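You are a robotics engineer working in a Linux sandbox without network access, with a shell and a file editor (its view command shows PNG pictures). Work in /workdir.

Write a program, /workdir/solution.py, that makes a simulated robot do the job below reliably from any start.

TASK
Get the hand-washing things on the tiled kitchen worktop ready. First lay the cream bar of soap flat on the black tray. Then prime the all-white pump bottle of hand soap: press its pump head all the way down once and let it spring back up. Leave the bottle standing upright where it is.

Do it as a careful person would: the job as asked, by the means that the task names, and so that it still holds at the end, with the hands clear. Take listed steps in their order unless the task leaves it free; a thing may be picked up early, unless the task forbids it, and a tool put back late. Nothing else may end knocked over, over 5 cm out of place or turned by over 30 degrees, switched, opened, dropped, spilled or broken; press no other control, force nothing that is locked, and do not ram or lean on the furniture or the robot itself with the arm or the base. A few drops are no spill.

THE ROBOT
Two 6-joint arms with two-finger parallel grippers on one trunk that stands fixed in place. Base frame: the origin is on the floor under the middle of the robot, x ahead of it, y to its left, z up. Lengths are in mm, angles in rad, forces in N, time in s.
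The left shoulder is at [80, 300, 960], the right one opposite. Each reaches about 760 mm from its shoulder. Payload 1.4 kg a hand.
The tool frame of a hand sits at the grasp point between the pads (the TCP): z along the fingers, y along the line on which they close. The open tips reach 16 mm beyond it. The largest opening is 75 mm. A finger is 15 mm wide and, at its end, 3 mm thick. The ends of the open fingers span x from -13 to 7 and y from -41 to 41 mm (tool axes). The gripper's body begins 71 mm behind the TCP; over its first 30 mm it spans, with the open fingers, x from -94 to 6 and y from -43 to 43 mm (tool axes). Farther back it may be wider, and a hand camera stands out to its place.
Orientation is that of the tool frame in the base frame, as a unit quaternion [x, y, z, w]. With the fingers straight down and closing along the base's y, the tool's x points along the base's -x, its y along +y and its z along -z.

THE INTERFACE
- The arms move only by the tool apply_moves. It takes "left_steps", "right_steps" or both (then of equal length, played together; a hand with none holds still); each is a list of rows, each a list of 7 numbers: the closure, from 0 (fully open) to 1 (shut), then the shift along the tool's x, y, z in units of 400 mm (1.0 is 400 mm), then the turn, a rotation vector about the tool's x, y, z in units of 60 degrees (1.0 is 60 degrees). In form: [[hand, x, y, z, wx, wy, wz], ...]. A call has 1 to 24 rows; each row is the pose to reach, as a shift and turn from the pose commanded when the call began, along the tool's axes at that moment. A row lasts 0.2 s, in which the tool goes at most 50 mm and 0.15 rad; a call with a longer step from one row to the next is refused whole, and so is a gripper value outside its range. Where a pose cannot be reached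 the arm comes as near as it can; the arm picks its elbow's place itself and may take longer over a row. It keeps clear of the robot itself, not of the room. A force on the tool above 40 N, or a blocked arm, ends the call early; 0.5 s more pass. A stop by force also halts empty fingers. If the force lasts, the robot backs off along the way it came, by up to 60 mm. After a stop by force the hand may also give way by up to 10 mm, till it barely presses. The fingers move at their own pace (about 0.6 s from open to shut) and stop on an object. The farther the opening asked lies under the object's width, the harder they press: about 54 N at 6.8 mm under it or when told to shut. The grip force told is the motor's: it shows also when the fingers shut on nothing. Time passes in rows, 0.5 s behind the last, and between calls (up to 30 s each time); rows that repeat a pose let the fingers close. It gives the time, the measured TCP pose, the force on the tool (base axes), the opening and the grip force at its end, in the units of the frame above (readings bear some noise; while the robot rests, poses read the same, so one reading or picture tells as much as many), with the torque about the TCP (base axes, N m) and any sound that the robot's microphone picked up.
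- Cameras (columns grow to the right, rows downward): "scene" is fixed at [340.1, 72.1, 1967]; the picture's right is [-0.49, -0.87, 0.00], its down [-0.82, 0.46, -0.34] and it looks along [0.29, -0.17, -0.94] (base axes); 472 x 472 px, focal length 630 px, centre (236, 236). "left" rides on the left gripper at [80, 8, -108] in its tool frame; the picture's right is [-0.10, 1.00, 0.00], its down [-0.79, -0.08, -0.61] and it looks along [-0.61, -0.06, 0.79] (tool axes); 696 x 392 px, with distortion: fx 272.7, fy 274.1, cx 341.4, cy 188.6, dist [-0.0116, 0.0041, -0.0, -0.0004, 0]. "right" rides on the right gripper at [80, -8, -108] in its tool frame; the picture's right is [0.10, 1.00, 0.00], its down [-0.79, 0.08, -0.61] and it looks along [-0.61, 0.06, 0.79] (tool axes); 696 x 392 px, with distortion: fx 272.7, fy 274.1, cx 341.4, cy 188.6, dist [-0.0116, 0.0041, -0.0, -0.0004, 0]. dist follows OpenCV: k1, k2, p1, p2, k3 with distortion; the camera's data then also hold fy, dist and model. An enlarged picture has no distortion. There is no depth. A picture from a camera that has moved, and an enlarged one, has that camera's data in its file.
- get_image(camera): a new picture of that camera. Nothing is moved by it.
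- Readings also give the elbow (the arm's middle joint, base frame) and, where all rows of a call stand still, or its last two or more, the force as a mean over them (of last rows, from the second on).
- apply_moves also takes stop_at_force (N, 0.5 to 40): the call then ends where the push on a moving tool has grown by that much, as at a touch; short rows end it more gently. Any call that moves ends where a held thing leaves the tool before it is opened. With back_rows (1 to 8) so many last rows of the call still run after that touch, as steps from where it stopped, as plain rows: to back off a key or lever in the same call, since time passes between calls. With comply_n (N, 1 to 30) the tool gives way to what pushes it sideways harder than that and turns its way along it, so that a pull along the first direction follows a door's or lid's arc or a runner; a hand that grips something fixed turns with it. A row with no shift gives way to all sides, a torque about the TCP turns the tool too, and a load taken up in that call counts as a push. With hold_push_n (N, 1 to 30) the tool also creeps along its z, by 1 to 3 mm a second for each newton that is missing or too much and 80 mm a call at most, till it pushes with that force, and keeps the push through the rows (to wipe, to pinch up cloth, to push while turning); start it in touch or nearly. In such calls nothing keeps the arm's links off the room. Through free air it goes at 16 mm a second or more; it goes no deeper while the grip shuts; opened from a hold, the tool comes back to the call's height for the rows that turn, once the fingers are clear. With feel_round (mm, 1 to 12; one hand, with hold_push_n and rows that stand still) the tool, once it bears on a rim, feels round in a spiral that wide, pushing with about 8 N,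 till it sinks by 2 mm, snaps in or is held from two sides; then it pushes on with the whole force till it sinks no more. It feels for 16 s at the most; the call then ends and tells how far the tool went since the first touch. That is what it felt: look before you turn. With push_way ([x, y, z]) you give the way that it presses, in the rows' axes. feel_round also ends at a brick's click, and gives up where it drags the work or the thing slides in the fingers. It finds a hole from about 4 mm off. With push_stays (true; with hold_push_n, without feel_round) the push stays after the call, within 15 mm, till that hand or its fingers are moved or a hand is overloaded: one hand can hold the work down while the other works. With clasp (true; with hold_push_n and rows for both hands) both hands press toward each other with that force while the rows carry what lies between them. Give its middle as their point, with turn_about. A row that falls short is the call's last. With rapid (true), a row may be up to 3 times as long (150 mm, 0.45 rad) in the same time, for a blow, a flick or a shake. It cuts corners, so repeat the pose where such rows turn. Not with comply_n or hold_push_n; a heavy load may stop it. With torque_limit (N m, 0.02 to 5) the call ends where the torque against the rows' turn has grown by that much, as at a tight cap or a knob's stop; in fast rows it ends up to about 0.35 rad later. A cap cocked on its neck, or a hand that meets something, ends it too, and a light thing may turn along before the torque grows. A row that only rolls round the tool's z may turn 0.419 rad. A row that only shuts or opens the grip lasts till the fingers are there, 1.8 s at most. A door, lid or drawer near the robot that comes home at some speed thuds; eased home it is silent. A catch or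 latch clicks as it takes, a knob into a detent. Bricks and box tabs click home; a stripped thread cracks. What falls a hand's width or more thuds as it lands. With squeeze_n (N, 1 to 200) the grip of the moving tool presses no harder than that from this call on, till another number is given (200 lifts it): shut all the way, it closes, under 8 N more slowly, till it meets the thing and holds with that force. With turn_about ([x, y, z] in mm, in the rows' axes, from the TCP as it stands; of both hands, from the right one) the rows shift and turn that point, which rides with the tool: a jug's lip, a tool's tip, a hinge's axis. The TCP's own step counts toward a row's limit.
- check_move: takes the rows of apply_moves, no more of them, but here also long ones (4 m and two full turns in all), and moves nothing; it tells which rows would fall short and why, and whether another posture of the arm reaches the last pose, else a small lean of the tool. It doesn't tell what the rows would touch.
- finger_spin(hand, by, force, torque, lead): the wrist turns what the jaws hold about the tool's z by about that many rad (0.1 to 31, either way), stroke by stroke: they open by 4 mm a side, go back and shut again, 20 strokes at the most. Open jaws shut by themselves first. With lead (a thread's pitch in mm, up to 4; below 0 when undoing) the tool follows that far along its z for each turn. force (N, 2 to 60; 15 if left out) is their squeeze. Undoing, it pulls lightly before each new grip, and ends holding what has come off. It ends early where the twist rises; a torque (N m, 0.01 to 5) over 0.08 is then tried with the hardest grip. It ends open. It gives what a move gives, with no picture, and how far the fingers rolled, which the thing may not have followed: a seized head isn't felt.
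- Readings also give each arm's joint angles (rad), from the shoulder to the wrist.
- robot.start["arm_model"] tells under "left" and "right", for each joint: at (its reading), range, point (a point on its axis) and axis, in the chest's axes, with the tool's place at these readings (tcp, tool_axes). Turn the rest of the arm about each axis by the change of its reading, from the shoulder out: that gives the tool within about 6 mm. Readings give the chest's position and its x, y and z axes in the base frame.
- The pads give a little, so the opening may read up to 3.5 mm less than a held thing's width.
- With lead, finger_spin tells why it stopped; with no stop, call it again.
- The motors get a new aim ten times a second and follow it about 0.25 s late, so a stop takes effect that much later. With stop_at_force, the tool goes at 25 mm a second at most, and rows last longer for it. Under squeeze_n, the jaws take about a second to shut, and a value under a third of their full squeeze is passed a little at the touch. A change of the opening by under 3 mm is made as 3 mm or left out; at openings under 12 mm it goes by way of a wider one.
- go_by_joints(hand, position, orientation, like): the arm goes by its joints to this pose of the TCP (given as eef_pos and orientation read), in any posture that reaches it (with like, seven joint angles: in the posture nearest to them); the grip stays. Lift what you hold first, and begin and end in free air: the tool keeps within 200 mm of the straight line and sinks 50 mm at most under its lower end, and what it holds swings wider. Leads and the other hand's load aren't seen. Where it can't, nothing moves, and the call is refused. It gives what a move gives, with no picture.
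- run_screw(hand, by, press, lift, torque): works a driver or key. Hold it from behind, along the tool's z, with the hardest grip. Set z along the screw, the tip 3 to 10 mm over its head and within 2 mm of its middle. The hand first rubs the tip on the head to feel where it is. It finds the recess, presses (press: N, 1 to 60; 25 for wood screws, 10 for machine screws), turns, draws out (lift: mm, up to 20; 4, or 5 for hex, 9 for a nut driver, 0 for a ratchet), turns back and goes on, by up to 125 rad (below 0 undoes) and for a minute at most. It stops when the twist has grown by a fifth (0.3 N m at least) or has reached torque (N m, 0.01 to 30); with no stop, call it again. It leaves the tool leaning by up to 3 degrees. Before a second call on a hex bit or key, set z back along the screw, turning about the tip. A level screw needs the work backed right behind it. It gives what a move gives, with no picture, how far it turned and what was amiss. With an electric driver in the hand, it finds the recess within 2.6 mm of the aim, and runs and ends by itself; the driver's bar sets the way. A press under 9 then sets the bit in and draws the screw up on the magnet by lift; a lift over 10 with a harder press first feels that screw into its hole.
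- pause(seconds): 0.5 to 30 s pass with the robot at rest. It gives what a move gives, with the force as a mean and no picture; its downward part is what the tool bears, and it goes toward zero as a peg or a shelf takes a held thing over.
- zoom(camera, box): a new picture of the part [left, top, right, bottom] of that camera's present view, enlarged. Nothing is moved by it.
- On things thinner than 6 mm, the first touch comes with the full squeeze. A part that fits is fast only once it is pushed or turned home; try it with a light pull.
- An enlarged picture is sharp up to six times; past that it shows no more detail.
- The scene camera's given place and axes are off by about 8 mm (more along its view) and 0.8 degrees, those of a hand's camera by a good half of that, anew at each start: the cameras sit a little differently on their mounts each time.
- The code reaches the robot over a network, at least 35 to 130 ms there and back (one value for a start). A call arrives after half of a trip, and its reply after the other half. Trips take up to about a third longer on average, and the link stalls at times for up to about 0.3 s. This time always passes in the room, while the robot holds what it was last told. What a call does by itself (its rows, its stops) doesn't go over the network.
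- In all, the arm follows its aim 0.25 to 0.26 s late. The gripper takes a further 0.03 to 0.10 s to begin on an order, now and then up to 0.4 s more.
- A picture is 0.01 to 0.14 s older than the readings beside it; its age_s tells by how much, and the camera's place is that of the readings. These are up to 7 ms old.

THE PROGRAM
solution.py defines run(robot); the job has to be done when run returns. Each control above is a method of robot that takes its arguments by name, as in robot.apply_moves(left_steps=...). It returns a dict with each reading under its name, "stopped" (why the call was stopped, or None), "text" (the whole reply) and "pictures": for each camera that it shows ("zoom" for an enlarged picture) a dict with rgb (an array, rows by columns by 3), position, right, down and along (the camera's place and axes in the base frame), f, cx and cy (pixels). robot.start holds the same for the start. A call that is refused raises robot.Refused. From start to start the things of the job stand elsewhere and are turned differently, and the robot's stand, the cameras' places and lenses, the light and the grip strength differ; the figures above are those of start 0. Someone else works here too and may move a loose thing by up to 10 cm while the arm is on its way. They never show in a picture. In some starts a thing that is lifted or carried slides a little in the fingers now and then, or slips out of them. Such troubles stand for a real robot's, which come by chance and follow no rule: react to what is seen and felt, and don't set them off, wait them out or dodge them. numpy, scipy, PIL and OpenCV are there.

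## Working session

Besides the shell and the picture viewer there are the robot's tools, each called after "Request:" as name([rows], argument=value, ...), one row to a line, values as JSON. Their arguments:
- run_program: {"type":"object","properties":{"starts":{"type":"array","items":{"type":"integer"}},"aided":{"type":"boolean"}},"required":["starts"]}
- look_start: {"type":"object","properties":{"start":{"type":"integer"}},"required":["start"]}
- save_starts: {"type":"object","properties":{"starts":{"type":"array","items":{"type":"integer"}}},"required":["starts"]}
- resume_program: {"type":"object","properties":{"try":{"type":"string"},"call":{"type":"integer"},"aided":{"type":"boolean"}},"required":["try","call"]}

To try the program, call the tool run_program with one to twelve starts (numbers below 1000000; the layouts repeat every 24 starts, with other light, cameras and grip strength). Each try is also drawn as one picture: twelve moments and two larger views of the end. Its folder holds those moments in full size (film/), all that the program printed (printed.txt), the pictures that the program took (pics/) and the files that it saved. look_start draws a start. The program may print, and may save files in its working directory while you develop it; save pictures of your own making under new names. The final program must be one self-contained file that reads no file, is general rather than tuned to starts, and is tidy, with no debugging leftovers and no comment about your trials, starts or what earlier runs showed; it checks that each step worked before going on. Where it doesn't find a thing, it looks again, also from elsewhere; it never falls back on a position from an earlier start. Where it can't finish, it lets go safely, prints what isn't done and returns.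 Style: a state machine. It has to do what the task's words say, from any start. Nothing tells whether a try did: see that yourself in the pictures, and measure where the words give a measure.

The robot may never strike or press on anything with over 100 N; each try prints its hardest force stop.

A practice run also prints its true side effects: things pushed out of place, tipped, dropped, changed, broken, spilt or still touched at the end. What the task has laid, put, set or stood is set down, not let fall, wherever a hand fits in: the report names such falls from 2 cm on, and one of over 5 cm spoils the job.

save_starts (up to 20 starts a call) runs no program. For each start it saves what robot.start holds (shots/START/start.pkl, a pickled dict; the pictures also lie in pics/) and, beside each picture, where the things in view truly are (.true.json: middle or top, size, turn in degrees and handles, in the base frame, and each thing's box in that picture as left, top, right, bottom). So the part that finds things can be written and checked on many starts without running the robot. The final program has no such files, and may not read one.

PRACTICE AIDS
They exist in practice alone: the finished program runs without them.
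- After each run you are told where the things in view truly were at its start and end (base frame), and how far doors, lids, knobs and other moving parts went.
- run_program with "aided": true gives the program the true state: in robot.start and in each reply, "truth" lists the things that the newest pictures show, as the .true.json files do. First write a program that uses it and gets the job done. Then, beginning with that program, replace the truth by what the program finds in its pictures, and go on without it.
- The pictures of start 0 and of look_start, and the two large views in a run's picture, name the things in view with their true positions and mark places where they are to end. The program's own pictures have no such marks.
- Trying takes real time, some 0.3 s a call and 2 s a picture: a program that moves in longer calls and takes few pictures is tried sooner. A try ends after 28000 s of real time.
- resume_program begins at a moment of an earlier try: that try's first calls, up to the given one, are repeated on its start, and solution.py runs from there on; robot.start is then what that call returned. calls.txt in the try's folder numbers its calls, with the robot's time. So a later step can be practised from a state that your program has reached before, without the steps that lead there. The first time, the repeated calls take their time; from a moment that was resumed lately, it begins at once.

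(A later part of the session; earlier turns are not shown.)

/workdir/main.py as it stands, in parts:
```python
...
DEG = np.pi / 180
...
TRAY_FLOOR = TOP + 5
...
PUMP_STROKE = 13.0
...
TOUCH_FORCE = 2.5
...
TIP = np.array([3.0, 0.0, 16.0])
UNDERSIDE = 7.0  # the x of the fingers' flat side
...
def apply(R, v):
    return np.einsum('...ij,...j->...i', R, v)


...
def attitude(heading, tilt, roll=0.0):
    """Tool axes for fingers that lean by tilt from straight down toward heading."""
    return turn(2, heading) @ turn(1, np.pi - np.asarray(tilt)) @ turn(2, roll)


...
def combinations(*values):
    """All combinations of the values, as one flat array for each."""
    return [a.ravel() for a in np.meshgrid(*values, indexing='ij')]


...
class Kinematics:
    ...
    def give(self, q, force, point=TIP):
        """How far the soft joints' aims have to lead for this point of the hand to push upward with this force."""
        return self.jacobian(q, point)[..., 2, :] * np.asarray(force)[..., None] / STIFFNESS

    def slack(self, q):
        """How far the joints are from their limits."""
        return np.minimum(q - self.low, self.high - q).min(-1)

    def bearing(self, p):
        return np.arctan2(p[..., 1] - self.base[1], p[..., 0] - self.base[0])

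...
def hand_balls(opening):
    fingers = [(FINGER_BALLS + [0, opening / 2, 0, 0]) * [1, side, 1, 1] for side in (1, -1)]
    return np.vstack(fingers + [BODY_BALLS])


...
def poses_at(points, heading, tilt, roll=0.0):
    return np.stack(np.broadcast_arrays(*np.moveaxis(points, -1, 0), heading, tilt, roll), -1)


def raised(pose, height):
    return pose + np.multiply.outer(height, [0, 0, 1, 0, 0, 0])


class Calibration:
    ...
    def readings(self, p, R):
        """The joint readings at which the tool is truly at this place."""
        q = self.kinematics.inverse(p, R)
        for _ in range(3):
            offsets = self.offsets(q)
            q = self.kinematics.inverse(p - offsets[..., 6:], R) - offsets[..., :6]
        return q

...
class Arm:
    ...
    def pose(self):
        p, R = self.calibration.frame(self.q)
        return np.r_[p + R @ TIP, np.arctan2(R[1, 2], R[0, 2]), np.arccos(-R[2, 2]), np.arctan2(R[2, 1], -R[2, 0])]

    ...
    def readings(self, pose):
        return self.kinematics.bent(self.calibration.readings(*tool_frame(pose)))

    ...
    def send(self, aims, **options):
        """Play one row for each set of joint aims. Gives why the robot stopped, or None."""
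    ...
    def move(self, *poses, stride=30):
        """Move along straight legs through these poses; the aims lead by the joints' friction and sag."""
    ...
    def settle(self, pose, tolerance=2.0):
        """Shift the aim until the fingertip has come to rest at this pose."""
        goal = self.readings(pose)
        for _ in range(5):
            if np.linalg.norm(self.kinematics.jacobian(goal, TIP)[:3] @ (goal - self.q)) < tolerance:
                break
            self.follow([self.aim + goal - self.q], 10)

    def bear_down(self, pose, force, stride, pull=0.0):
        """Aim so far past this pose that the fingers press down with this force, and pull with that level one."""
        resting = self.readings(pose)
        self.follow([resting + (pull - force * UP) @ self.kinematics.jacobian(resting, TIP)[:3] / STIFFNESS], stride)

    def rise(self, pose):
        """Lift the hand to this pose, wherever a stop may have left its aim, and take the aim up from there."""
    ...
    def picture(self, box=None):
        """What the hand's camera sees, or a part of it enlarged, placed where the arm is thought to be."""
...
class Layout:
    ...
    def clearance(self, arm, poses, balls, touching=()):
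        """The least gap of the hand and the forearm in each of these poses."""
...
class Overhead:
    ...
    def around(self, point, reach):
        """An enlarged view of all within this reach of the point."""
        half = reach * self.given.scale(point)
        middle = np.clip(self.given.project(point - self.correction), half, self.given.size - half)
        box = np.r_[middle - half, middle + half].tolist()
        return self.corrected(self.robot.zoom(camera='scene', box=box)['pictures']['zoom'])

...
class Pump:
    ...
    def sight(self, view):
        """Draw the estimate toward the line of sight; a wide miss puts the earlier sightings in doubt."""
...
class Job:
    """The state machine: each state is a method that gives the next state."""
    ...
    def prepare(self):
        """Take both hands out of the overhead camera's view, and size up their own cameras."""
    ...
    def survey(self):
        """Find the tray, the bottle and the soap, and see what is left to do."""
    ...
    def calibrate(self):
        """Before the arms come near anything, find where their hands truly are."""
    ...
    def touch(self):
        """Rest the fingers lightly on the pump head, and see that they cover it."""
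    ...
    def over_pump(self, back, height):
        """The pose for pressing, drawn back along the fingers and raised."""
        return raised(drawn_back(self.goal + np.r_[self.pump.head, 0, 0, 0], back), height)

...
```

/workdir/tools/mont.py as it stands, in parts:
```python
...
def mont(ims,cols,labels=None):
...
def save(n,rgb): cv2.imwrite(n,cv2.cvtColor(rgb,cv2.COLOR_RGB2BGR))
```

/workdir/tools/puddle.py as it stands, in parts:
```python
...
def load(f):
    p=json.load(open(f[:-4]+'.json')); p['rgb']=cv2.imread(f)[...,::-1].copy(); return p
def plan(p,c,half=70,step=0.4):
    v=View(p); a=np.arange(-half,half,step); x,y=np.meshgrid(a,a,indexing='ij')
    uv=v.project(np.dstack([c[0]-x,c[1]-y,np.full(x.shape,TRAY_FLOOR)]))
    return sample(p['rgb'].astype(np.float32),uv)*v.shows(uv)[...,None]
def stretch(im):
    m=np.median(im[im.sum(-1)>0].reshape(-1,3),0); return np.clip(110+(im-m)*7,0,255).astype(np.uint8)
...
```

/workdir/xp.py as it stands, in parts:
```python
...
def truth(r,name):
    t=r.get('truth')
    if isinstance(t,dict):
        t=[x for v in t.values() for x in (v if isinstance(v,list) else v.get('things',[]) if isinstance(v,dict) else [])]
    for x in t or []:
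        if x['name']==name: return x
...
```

View /workdir/view/puddle.png

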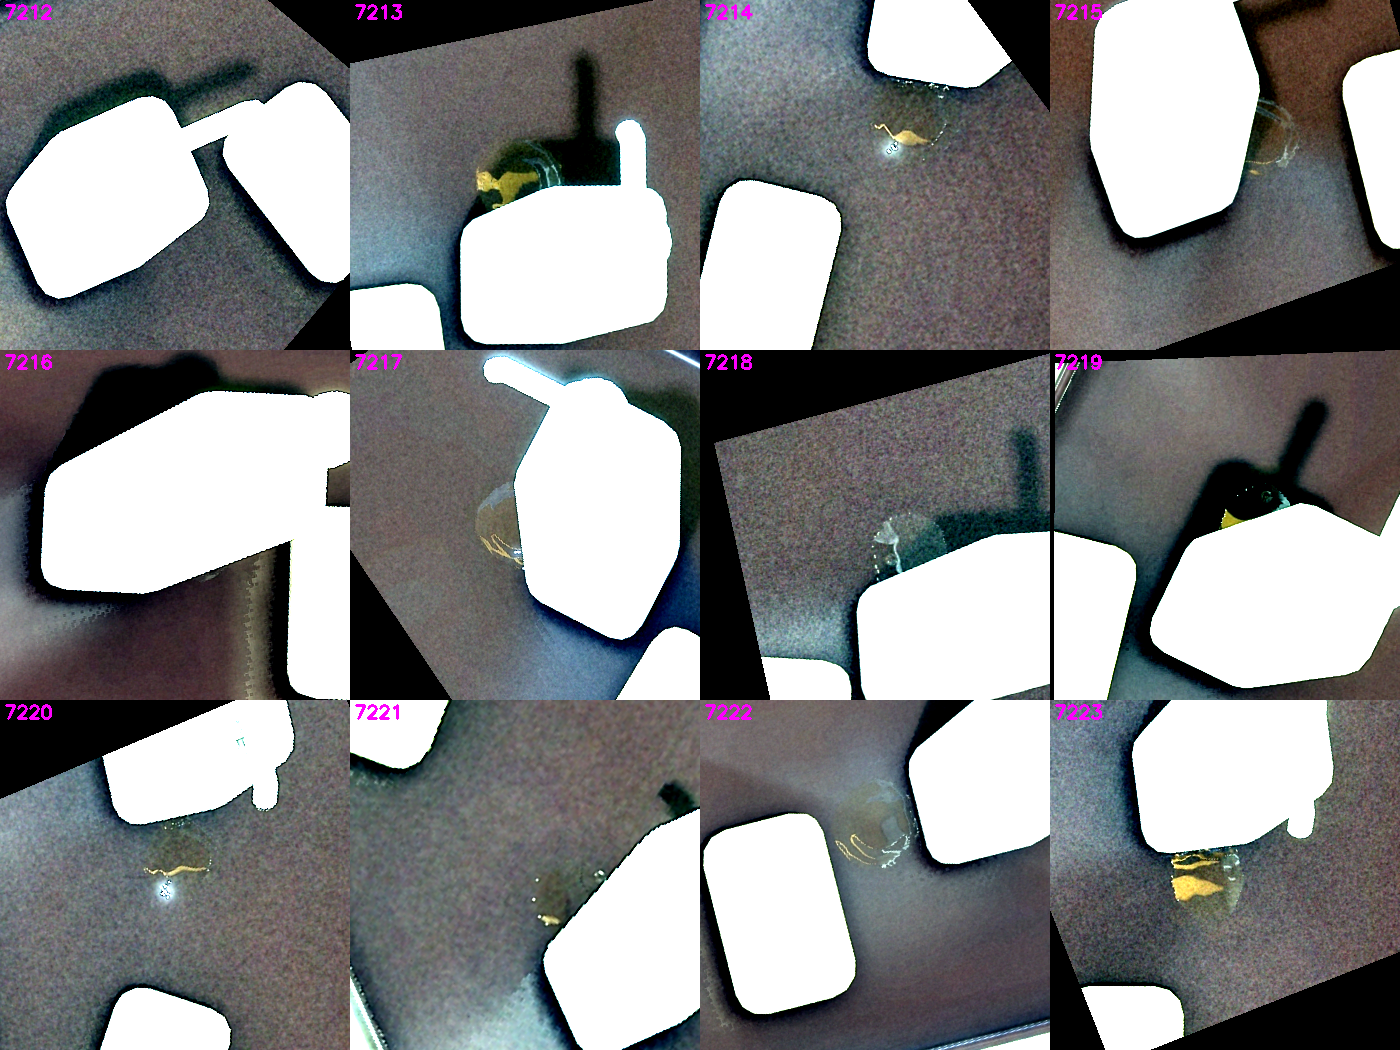

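```bash
cd /workdir; cat > exp_drip.py <<'E'
"""Practice only: the puddle after static holds of known depth."""
import sys
sys.path.insert(0,'/workdir')
import dev,main,pickle
from main import *
def exp(robot):
    J=Job(robot); J.prepare(); J.survey(); J.calibrate(); J.survey(); J.aim()
    arm,head=J.arm,J.pump.head; k=arm.kinematics
    side=np.sign(J.goal[3]-k.bearing(head)) or 1
    swing,tilt,beyond=combinations(side*np.arange(50,90,1),np.arange(88,95,2),[26,30])
    contact=np.c_[np.full(len(tilt),UNDERSIDE),0*tilt,TIP[2]-beyond]
    heading=k.bearing(head)+swing*DEG
    poses=poses_at(head+apply(attitude(heading,tilt*DEG),TIP-contact),heading,tilt*DEG)
    q=arm.readings(poses); ok=(k.slack(q)>0.04)&(J.layout.clearance(arm,raised(poses,-13),hand_balls(8),['pump'])>0)
    w=np.where(ok,np.abs(k.give(q,1.0,contact)).max(1),9); i=w.argmin()
    J.goal=poses[i]-np.r_[head,0,0,0]
    T=robot.truth; b=np.array(T['hand soap bottle']['centre'][:2]); d=T['hand soap pump']['centre'][:2]-b
    c=J.layout.bottle[:2]+45*d/np.linalg.norm(d); out=[]
    def shot(tag):
        J.overhead.around(np.r_[c,TRAY_FLOOR],70); out.append((tag,robot.truth['hand soap pump']['now'],robot.last['pictures']['zoom'],c))
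        pickle.dump(out,open('drip.pkl','wb'))
    arm.move(J.over_pump(0,18),stride=10); arm.settle(J.over_pump(0,18),3); J.pump.sight(arm.picture()); shot('before')
    J.touch(); touch,contact=arm.pose(),J.pump.contact
    for F in np.arange(5,24,1.5):
        sunk=arm.readings(raised(touch,-min(F-TOUCH_FORCE,PUMP_STROKE-1)))
        aim=sunk+k.give(sunk,-F,contact)
        if np.abs(k.give(sunk,-F,contact)).max()>0.152: break
        stopped=arm.send(np.linspace(arm.aim,aim,4)[[1,2,3,3,3]])
        if stopped: shot('stop'); break
        robot.pause(seconds=1.5); shot('F%.1f'%F)
    if not stopped: arm.bear_down(touch,TOUCH_FORCE,8)
    arm.rise(raised(touch,25)); arm.move(J.over_pump(100,40),stride=12); shot('after')
def run(robot):
    dev.run(robot,exp)
E
printf "import sys\nsys.path.insert(0,'/workdir')\nimport exp_drip\ndef run(robot):\n    exp_drip.run(robot)\n" > solution.py
cat > tools/drip.py <<'E'
from puddle import *
ims=[];lab=[]
for d in sys.argv[1:]:
    out=pickle.load(open(f'/workdir/runs/{d}/drip.pkl','rb')); print(d,[(t,z) for t,z,_,_ in out])
    for t,z,p,c in out: ims.append(stretch(plan(p,c,40,0.4))); lab.append(f'{t} {z}')
    while len(ims)%7: ims.append(np.zeros_like(ims[0])); lab.append('')
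save('/workdir/view/puddle.png',mont(ims,7,lab))
E
```

```text
(no output)
```

Request:
run_program(starts=[6,18,7206], aided=true)

```text
start 6: the program ran to its end; ended at 138 s after 114 calls; force stops 0; side effects: none; picture: runs/077_start6/film.png
truly, at the start (base frame, mm): bar of soap middle [663.0, 4.0, 892.0], turned -63.0 degrees; tea tray top [630.0, -183.0, 886.0], turned 175.0 degrees; hand soap pump middle [589.0, -179.0, 1051.0], slid to -0.0 (shut 0.0, open 13.0); left burner knob middle [507.0, -430.0, 780.0], turned to 0.0 degrees (shut 0.0, open 150.0); hand soap bottle middle [580.0, -178.0, 958.0], turned 85.0 degrees; rear burner knob middle [507.0, -430.0, 700.0], turned to -0.0 degrees (shut 0.0, open 150.0); lacquer tray middle [630.0, -183.0, 890.0], turned 175.0 degrees; chopstick drawer middle [702.0, -61.0, 767.0], slid to 0.0 (shut 0.0, open 400.0); right sink cupboard door middle [523.0, 448.0, 505.0], turned to 0.0 degrees (shut 0.0, open 100.0); fish grill drawer middle [602.0, -655.0, 704.0], slid to 0.0 (shut 0.0, open 320.0)
truly, at the end (base frame, mm): bar of soap middle [663.0, 4.0, 892.0], turned -63.0 degrees; tea tray top [630.0, -183.0, 886.0], turned 175.0 degrees; hand soap pump middle [588.0, -179.0, 1051.0], slid to -0.0 (shut 0.0, open 13.0); hand soap bottle middle [580.0, -178.0, 958.0], turned 85.0 degrees; lacquer tray middle [630.0, -183.0, 890.0], turned 175.0 degrees; chopstick drawer middle [702.0, -61.0, 767.0], slid to 0.0 (shut 0.0, open 400.0); left burner knob middle [507.0, -430.0, 780.0], turned to 0.0 degrees (shut 0.0, open 150.0); rear burner knob middle [507.0, -430.0, 700.0], turned to -0.0 degrees (shut 0.0, open 150.0)
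truly, parts that move: hand soap pump slides from 0 (shut) to 13 (open) mm: -0 at the start, -0 to 13 on the way, -0 at the end; left burner knob turns from 0 (shut) to 150 (open) degrees: 0 at the start, 0 to 0 on the way, 0 at the end; rear burner knob turns from 0 (shut) to 150 (open) degrees: -0 at the start, -0 to -0 on the way, -0 at the end; chopstick drawer slides from 0 (shut) to 400 (open) mm: 0 at the start, 0 to 0 on the way, 0 at the end; right sink cupboard door turns from 0 (shut) to 100 (open) degrees: 0 at the start, 0 to 0 on the way, 0 at the end; fish grill drawer slides from 0 (shut) to 320 (open) mm: 0 at the start, 0 to 0 on the way, 0 at the end

start 18: the program ran to its end; ended at 125 s after 108 calls; force stops 0; side effects: none; picture: runs/077_start18/film.png
truly, at the start (base frame, mm): bar of soap middle [627.0, -74.0, 892.0], turned -48.0 degrees; hand soap pump middle [612.0, -279.0, 1051.0], slid to -0.0 (shut 0.0, open 13.0); left burner knob middle [507.0, -430.0, 780.0], turned to 0.0 degrees (shut 0.0, open 150.0); hand soap bottle middle [603.0, -280.0, 958.0], turned 93.0 degrees; rear burner knob middle [507.0, -430.0, 700.0], turned to -0.0 degrees (shut 0.0, open 150.0); lacquer tray middle [653.0, -277.0, 890.0], turned -177.0 degrees; chopstick drawer middle [702.0, -61.0, 767.0], slid to 0.0 (shut 0.0, open 400.0); right sink cupboard door middle [523.0, 448.0, 505.0], turned to 0.0 degrees (shut 0.0, open 100.0); fish grill drawer middle [602.0, -655.0, 704.0], slid to 0.0 (shut 0.0, open 320.0)
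truly, at the end (base frame, mm): bar of soap middle [627.0, -74.0, 892.0], turned -48.0 degrees; hand soap pump middle [612.0, -279.0, 1051.0], slid to -0.0 (shut 0.0, open 13.0); hand soap bottle middle [603.0, -280.0, 958.0], turned 93.0 degrees; lacquer tray middle [653.0, -277.0, 890.0], turned -177.0 degrees; chopstick drawer middle [702.0, -61.0, 767.0], slid to 0.0 (shut 0.0, open 400.0)
truly, parts that move: hand soap pump slides from 0 (shut) to 13 (open) mm: -0 at the start, -0 to 13 on the way, -0 at the end; left burner knob turns from 0 (shut) to 150 (open) degrees: 0 at the start, 0 to 0 on the way, 0 at the end; rear burner knob turns from 0 (shut) to 150 (open) degrees: -0 at the start, -0 to -0 on the way, -0 at the end; chopstick drawer slides from 0 (shut) to 400 (open) mm: 0 at the start, 0 to 0 on the way, 0 at the end; right sink cupboard door turns from 0 (shut) to 100 (open) degrees: 0 at the start, 0 to 0 on the way, 0 at the end; fish grill drawer slides from 0 (shut) to 320 (open) mm: 0 at the start, 0 to 0 on the way, 0 at the end

start 7206: the program ran to its end; ended at 149 s after 118 calls; force stops 0; side effects: none; picture: runs/077_start7206/film.png
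truly, at the start (base frame, mm): bar of soap middle [663.0, 4.0, 892.0], turned -63.0 degrees; tea tray top [630.0, -183.0, 886.0], turned 175.0 degrees; hand soap pump middle [589.0, -179.0, 1051.0], slid to -0.0 (shut 0.0, open 13.0); left burner knob middle [507.0, -430.0, 780.0], turned to -0.0 degrees (shut 0.0, open 150.0); hand soap bottle middle [580.0, -178.0, 958.0], turned 85.0 degrees; rear burner knob middle [507.0, -430.0, 700.0], turned to -0.0 degrees (shut 0.0, open 150.0); lacquer tray middle [630.0, -183.0, 890.0], turned 175.0 degrees; chopstick drawer middle [702.0, -61.0, 767.0], slid to 0.0 (shut 0.0, open 400.0); right sink cupboard door middle [523.0, 448.0, 505.0], turned to 0.0 degrees (shut 0.0, open 100.0); fish grill drawer middle [602.0, -655.0, 704.0], slid to 0.0 (shut 0.0, open 320.0)
truly, at the end (base frame, mm): bar of soap middle [663.0, 4.0, 892.0], turned -63.0 degrees; tea tray top [630.0, -183.0, 886.0], turned 175.0 degrees; hand soap pump middle [585.0, -180.0, 1051.0], slid to -0.0 (shut 0.0, open 13.0); hand soap bottle middle [577.0, -180.0, 958.0], turned 92.0 degrees; lacquer tray middle [630.0, -183.0, 890.0], turned 175.0 degrees; chopstick drawer middle [702.0, -61.0, 767.0], slid to 0.0 (shut 0.0, open 400.0); left burner knob middle [507.0, -430.0, 780.0], turned to -0.0 degrees (shut 0.0, open 150.0); rear burner knob middle [507.0, -430.0, 700.0], turned to -0.0 degrees (shut 0.0, open 150.0)
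truly, parts that move: hand soap pump slides from 0 (shut) to 13 (open) mm: -0 at the start, -0 to 10.7 on the way, -0 at the end; left burner knob turns from 0 (shut) to 150 (open) degrees: -0 at the start, -0 to -0 on the way, -0 at the end; rear burner knob turns from 0 (shut) to 150 (open) degrees: -0 at the start, -0 to -0 on the way, -0 at the end; chopstick drawer slides from 0 (shut) to 400 (open) mm: 0 at the start, 0 to 0 on the way, 0 at the end; right sink cupboard door turns from 0 (shut) to 100 (open) degrees: 0 at the start, 0 to 0 on the way, 0 at the end; fish grill drawer slides from 0 (shut) to 320 (open) mm: 0 at the start, 0 to 0 on the way, 0 at the end
```

```bash
cd /workdir; cp solution_v2.py solution.py; python3 tools/drip.py 077_start6 077_start18 077_start7206
```

```text
077_start6 [('before', -0.0), ('F5.0', 3.8), ('F6.5', 4.3), ('F8.0', 5.8), ('F9.5', 7.6), ('F11.0', 8.4), ('F12.5', 10.5), ('F14.0', 11.0), ('F15.5', 11.8), ('F17.0', 13.0), ('F18.5', 13.0), ('after', -0.0)]
077_start18 [('before', -0.0), ('F5.0', 3.5), ('F6.5', 4.8), ('F8.0', 5.9), ('F9.5', 7.2), ('F11.0', 8.5), ('F12.5', 10.7), ('F14.0', 11.0), ('F15.5', 12.8), ('F17.0', 13.0), ('F18.5', 13.0), ('after', -0.0)]
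077_start7206 [('before', -0.0), ('F5.0', 2.2), ('F6.5', 4.7), ('F8.0', 5.0), ('F9.5', 6.2), ('F11.0', 7.4), ('F12.5', 7.4), ('F14.0', 8.7), ('F15.5', 9.9), ('F17.0', 9.8), ('F18.5', 10.6), ('after', -0.0)]
```

View /workdir/view/puddle.png

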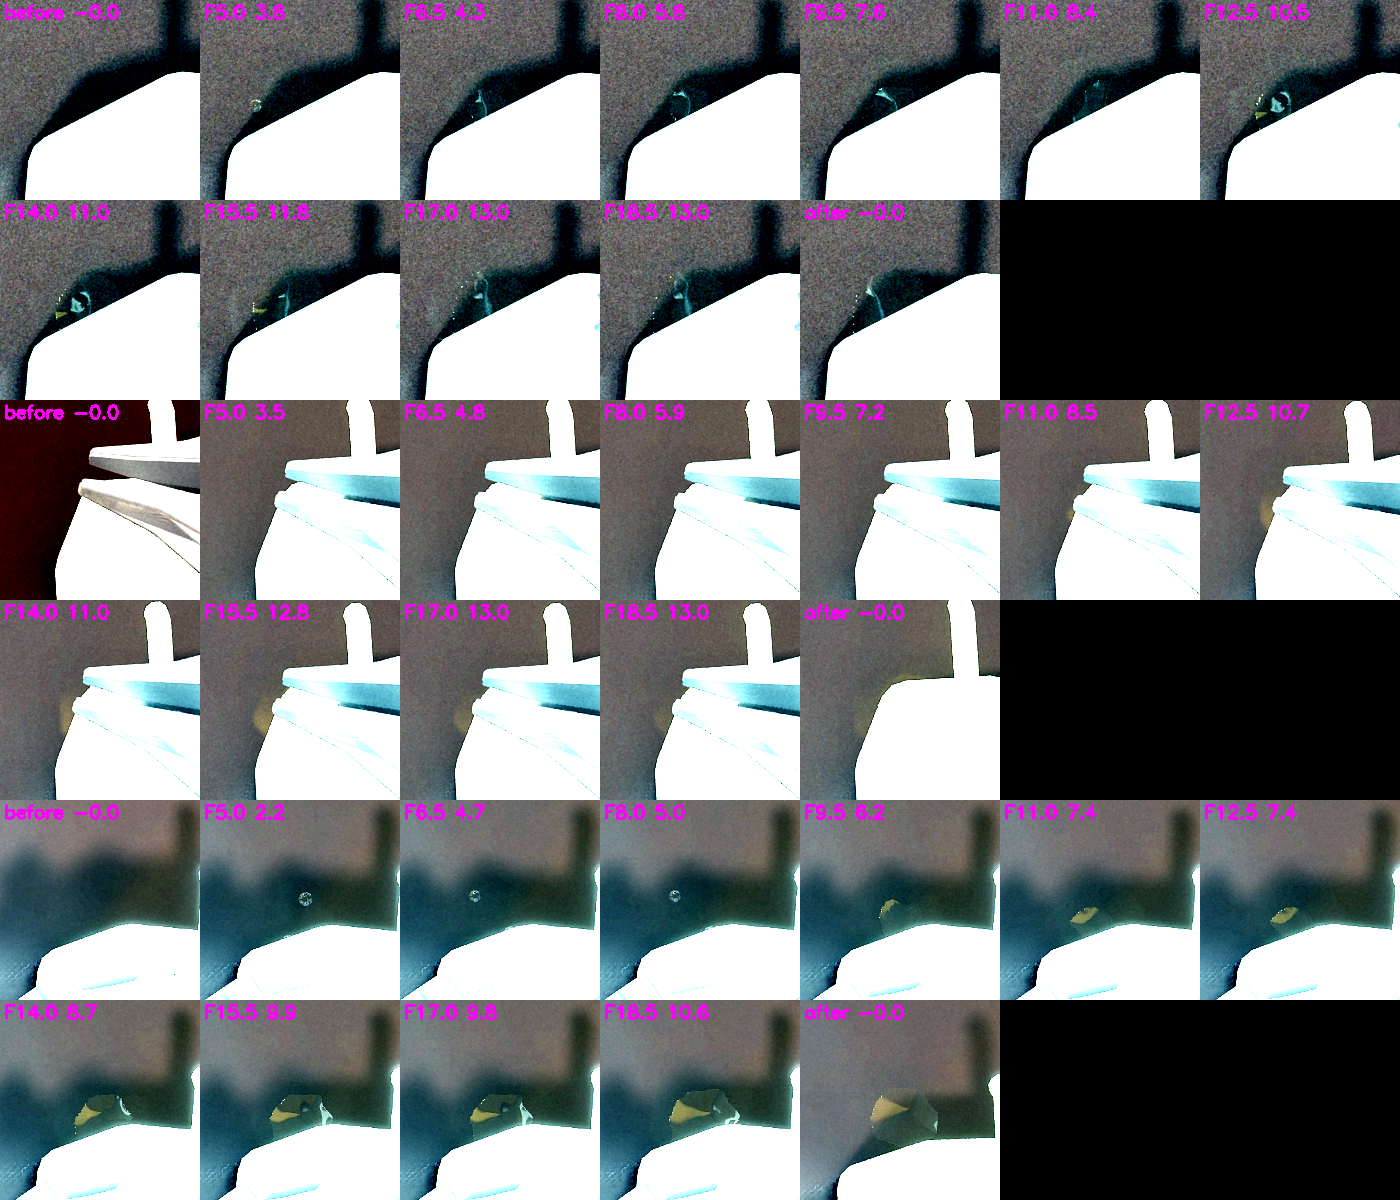

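```bash
cd /workdir && md5sum solution.py solution_v2.py && wc -l solution.py && ls && ls parts tools && ls runs | tail -12
```

```text
7c22c6066818f6d8aa8a8798de2fadb5  solution.py
7c22c6066818f6d8aa8a8798de2fadb5  solution_v2.py
1852 solution.py
__pycache__
build.sh
dev.py
drag.py
exp_drag.py
exp_drip.py
exp_force.py
exp_hold.py
exp_look.py
exp_need.py
exp_need2.py
exp_peak.py
exp_peak2.py
exp_slide.py
exp_stair.py
exp_step.py
exp_top.py
final.py
kin.py
main.py
parts
parts_push
parts_v2a
pics
reg.py
runs
shots
solution.py
solution_v1.py
solution_v2.py
start0
tools
view
xp.py
parts:
p1_base.py
p2_vision.py
p3_tiles.py
p4_arm.py
p5_plan.py
p6_job.py

tools:
a_.py
after.py
blk.py
blk2.py
blk3.py
bnew.py
bshape.py
bshow.py
bstat.py
btest.py
btruth.pkl
cal.py
d1.py
d10.py
d11.py
d12.py
d13.py
d2.py
d3.py
d4.py
d5.py
d6.py
d7.py
d8.py
d9.py
data.py
dragtest.py
drip.py
e1.py
e_.py
ed.py
edge.py
exp_press.py
far9.py
ffit.py
fitjoint.py
fric.py
ftest.py
glare.py
held_fit.py
held_fit2.py
held_set.py
job.pkl
jobs
lag.npy
lag2.py
lagfit.py
lay.py
layouts.pkl
lg.py
margins.py
mc.py
mont.py
moved.py
need.py
off.py
ov.py
path.py
plantest.py
presstest.py
puddle.py
pumpset.pkl
pumpset.py
pumptest.py
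pumpview.py
pushfit.py
pushset.pkl
pushtest.py
puttest.py
pv.py
reach.py
regtest.py
replay.py
rp.py
sag.py
shots.py
sides.py
slide.py
soap.npy
soapcand.py
soapfit.pkl
soapfit.py
soapneg.py
soapset.pkl
soapset.py
soaptest.py
sol_dev.py
sp.py
summ.py
t1.py
t2441.py
t5.py
trayset.pkl
trayset.py
traytest.npy
traytest.py
traytest2.py
views.pkl
vtest.py
wtest.pkl
wtest.py
z2.py
zshow.py
ztest.py
076_start7215
076_start7216
076_start7217
076_start7218
076_start7219
076_start7220
076_start7221
076_start7222
076_start7223
077_start18
077_start6
077_start7206
```

```bash
cd /workdir && cat tools/puddle.py && cat tools/drip.py && cat exp_drip.py 2>/dev/null || cat tools/exp_drip.py
```

```text
import sys,json,glob; sys.path[:0]=['/workdir','/workdir/tools']
from main import *; from mont import *
def load(f):
    p=json.load(open(f[:-4]+'.json')); p['rgb']=cv2.imread(f)[...,::-1].copy(); return p
def plan(p,c,half=70,step=0.4):
    v=View(p); a=np.arange(-half,half,step); x,y=np.meshgrid(a,a,indexing='ij')
    uv=v.project(np.dstack([c[0]-x,c[1]-y,np.full(x.shape,TRAY_FLOOR)]))
    return sample(p['rgb'].astype(np.float32),uv)*v.shows(uv)[...,None]
def stretch(im):
    m=np.median(im[im.sum(-1)>0].reshape(-1,3),0); return np.clip(110+(im-m)*7,0,255).astype(np.uint8)
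B={14:(748,-108,-100),15:(725,-119,20),16:(741,-191,-3),17:(760,-167,152),18:(603,-280,93),19:(614,-67,63),20:(758,-18,102),21:(588,-241,115),22:(806,-185,-166),23:(720,-138,-82),12:(665,-131,24),13:(637,-121,90)}
P={14:(740,-107),15:(728,-127),16:(741,-199),17:(764,-159),18:(612,-279),19:(622,-70),20:(750,-19),21:(596,-238),22:(804,-177),23:(712,-139),12:(669,-139),13:(645,-121)}
def spot(k):
    b=np.array(B[k][:2],float); d=P[k]-b; return b+50*d/np.linalg.norm(d)
if __name__=='__main__':
    ims=[];lab=[]
    for d in sorted(glob.glob(f'/workdir/runs/{sys.argv[1]}_*')):
        k=int(d.split('start')[1])%24
        if k not in B: continue
        fs=sorted(glob.glob(d+'/pics/*.png')); last=max(i for i,f in enumerate(fs) if 'scene' in f); c=spot(k)
        ps=[load(f) for f in fs[last+1:]]
        ok=[p for p in ps if View(p).shows(View(p).project(np.array([[c[0]+a,c[1]+b,TRAY_FLOOR] for a in(-35,35) for b in(-35,35)]))).all()]
        ims.append(stretch(plan(max(ok,key=lambda p:p['f']),c))); lab.append(d[-4:])
    save('/workdir/view/puddle.png',mont(ims,4,lab))
from puddle import *
ims=[];lab=[]
for d in sys.argv[1:]:
    out=pickle.load(open(f'/workdir/runs/{d}/drip.pkl','rb')); print(d,[(t,z) for t,z,_,_ in out])
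    for t,z,p,c in out: ims.append(stretch(plan(p,c,40,0.4))); lab.append(f'{t} {z}')
    while len(ims)%7: ims.append(np.zeros_like(ims[0])); lab.append('')
save('/workdir/view/puddle.png',mont(ims,7,lab))
"""Practice only: the puddle after static holds of known depth."""
import sys
sys.path.insert(0,'/workdir')
import dev,main,pickle
from main import *
def exp(robot):
    J=Job(robot); J.prepare(); J.survey(); J.calibrate(); J.survey(); J.aim()
    arm,head=J.arm,J.pump.head; k=arm.kinematics
    side=np.sign(J.goal[3]-k.bearing(head)) or 1
    swing,tilt,beyond=combinations(side*np.arange(50,90,1),np.arange(88,95,2),[26,30])
    contact=np.c_[np.full(len(tilt),UNDERSIDE),0*tilt,TIP[2]-beyond]
    heading=k.bearing(head)+swing*DEG
    poses=poses_at(head+apply(attitude(heading,tilt*DEG),TIP-contact),heading,tilt*DEG)
    q=arm.readings(poses); ok=(k.slack(q)>0.04)&(J.layout.clearance(arm,raised(poses,-13),hand_balls(8),['pump'])>0)
    w=np.where(ok,np.abs(k.give(q,1.0,contact)).max(1),9); i=w.argmin()
    J.goal=poses[i]-np.r_[head,0,0,0]
    T=robot.truth; b=np.array(T['hand soap bottle']['centre'][:2]); d=T['hand soap pump']['centre'][:2]-b
    c=J.layout.bottle[:2]+45*d/np.linalg.norm(d); out=[]
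    def shot(tag):
        J.overhead.around(np.r_[c,TRAY_FLOOR],70); out.append((tag,robot.truth['hand soap pump']['now'],robot.last['pictures']['zoom'],c))
        pickle.dump(out,open('drip.pkl','wb'))
    arm.move(J.over_pump(0,18),stride=10); arm.settle(J.over_pump(0,18),3); J.pump.sight(arm.picture()); shot('before')
    J.touch(); touch,contact=arm.pose(),J.pump.contact
    for F in np.arange(5,24,1.5):
        sunk=arm.readings(raised(touch,-min(F-TOUCH_FORCE,PUMP_STROKE-1)))
        aim=sunk+k.give(sunk,-F,contact)
        if np.abs(k.give(sunk,-F,contact)).max()>0.152: break
        stopped=arm.send(np.linspace(arm.aim,aim,4)[[1,2,3,3,3]])
        if stopped: shot('stop'); break
        robot.pause(seconds=1.5); shot('F%.1f'%F)
    if not stopped: arm.bear_down(touch,TOUCH_FORCE,8)
    arm.rise(raised(touch,25)); arm.move(J.over_pump(100,40),stride=12); shot('after')
def run(robot):
    dev.run(robot,exp)
```

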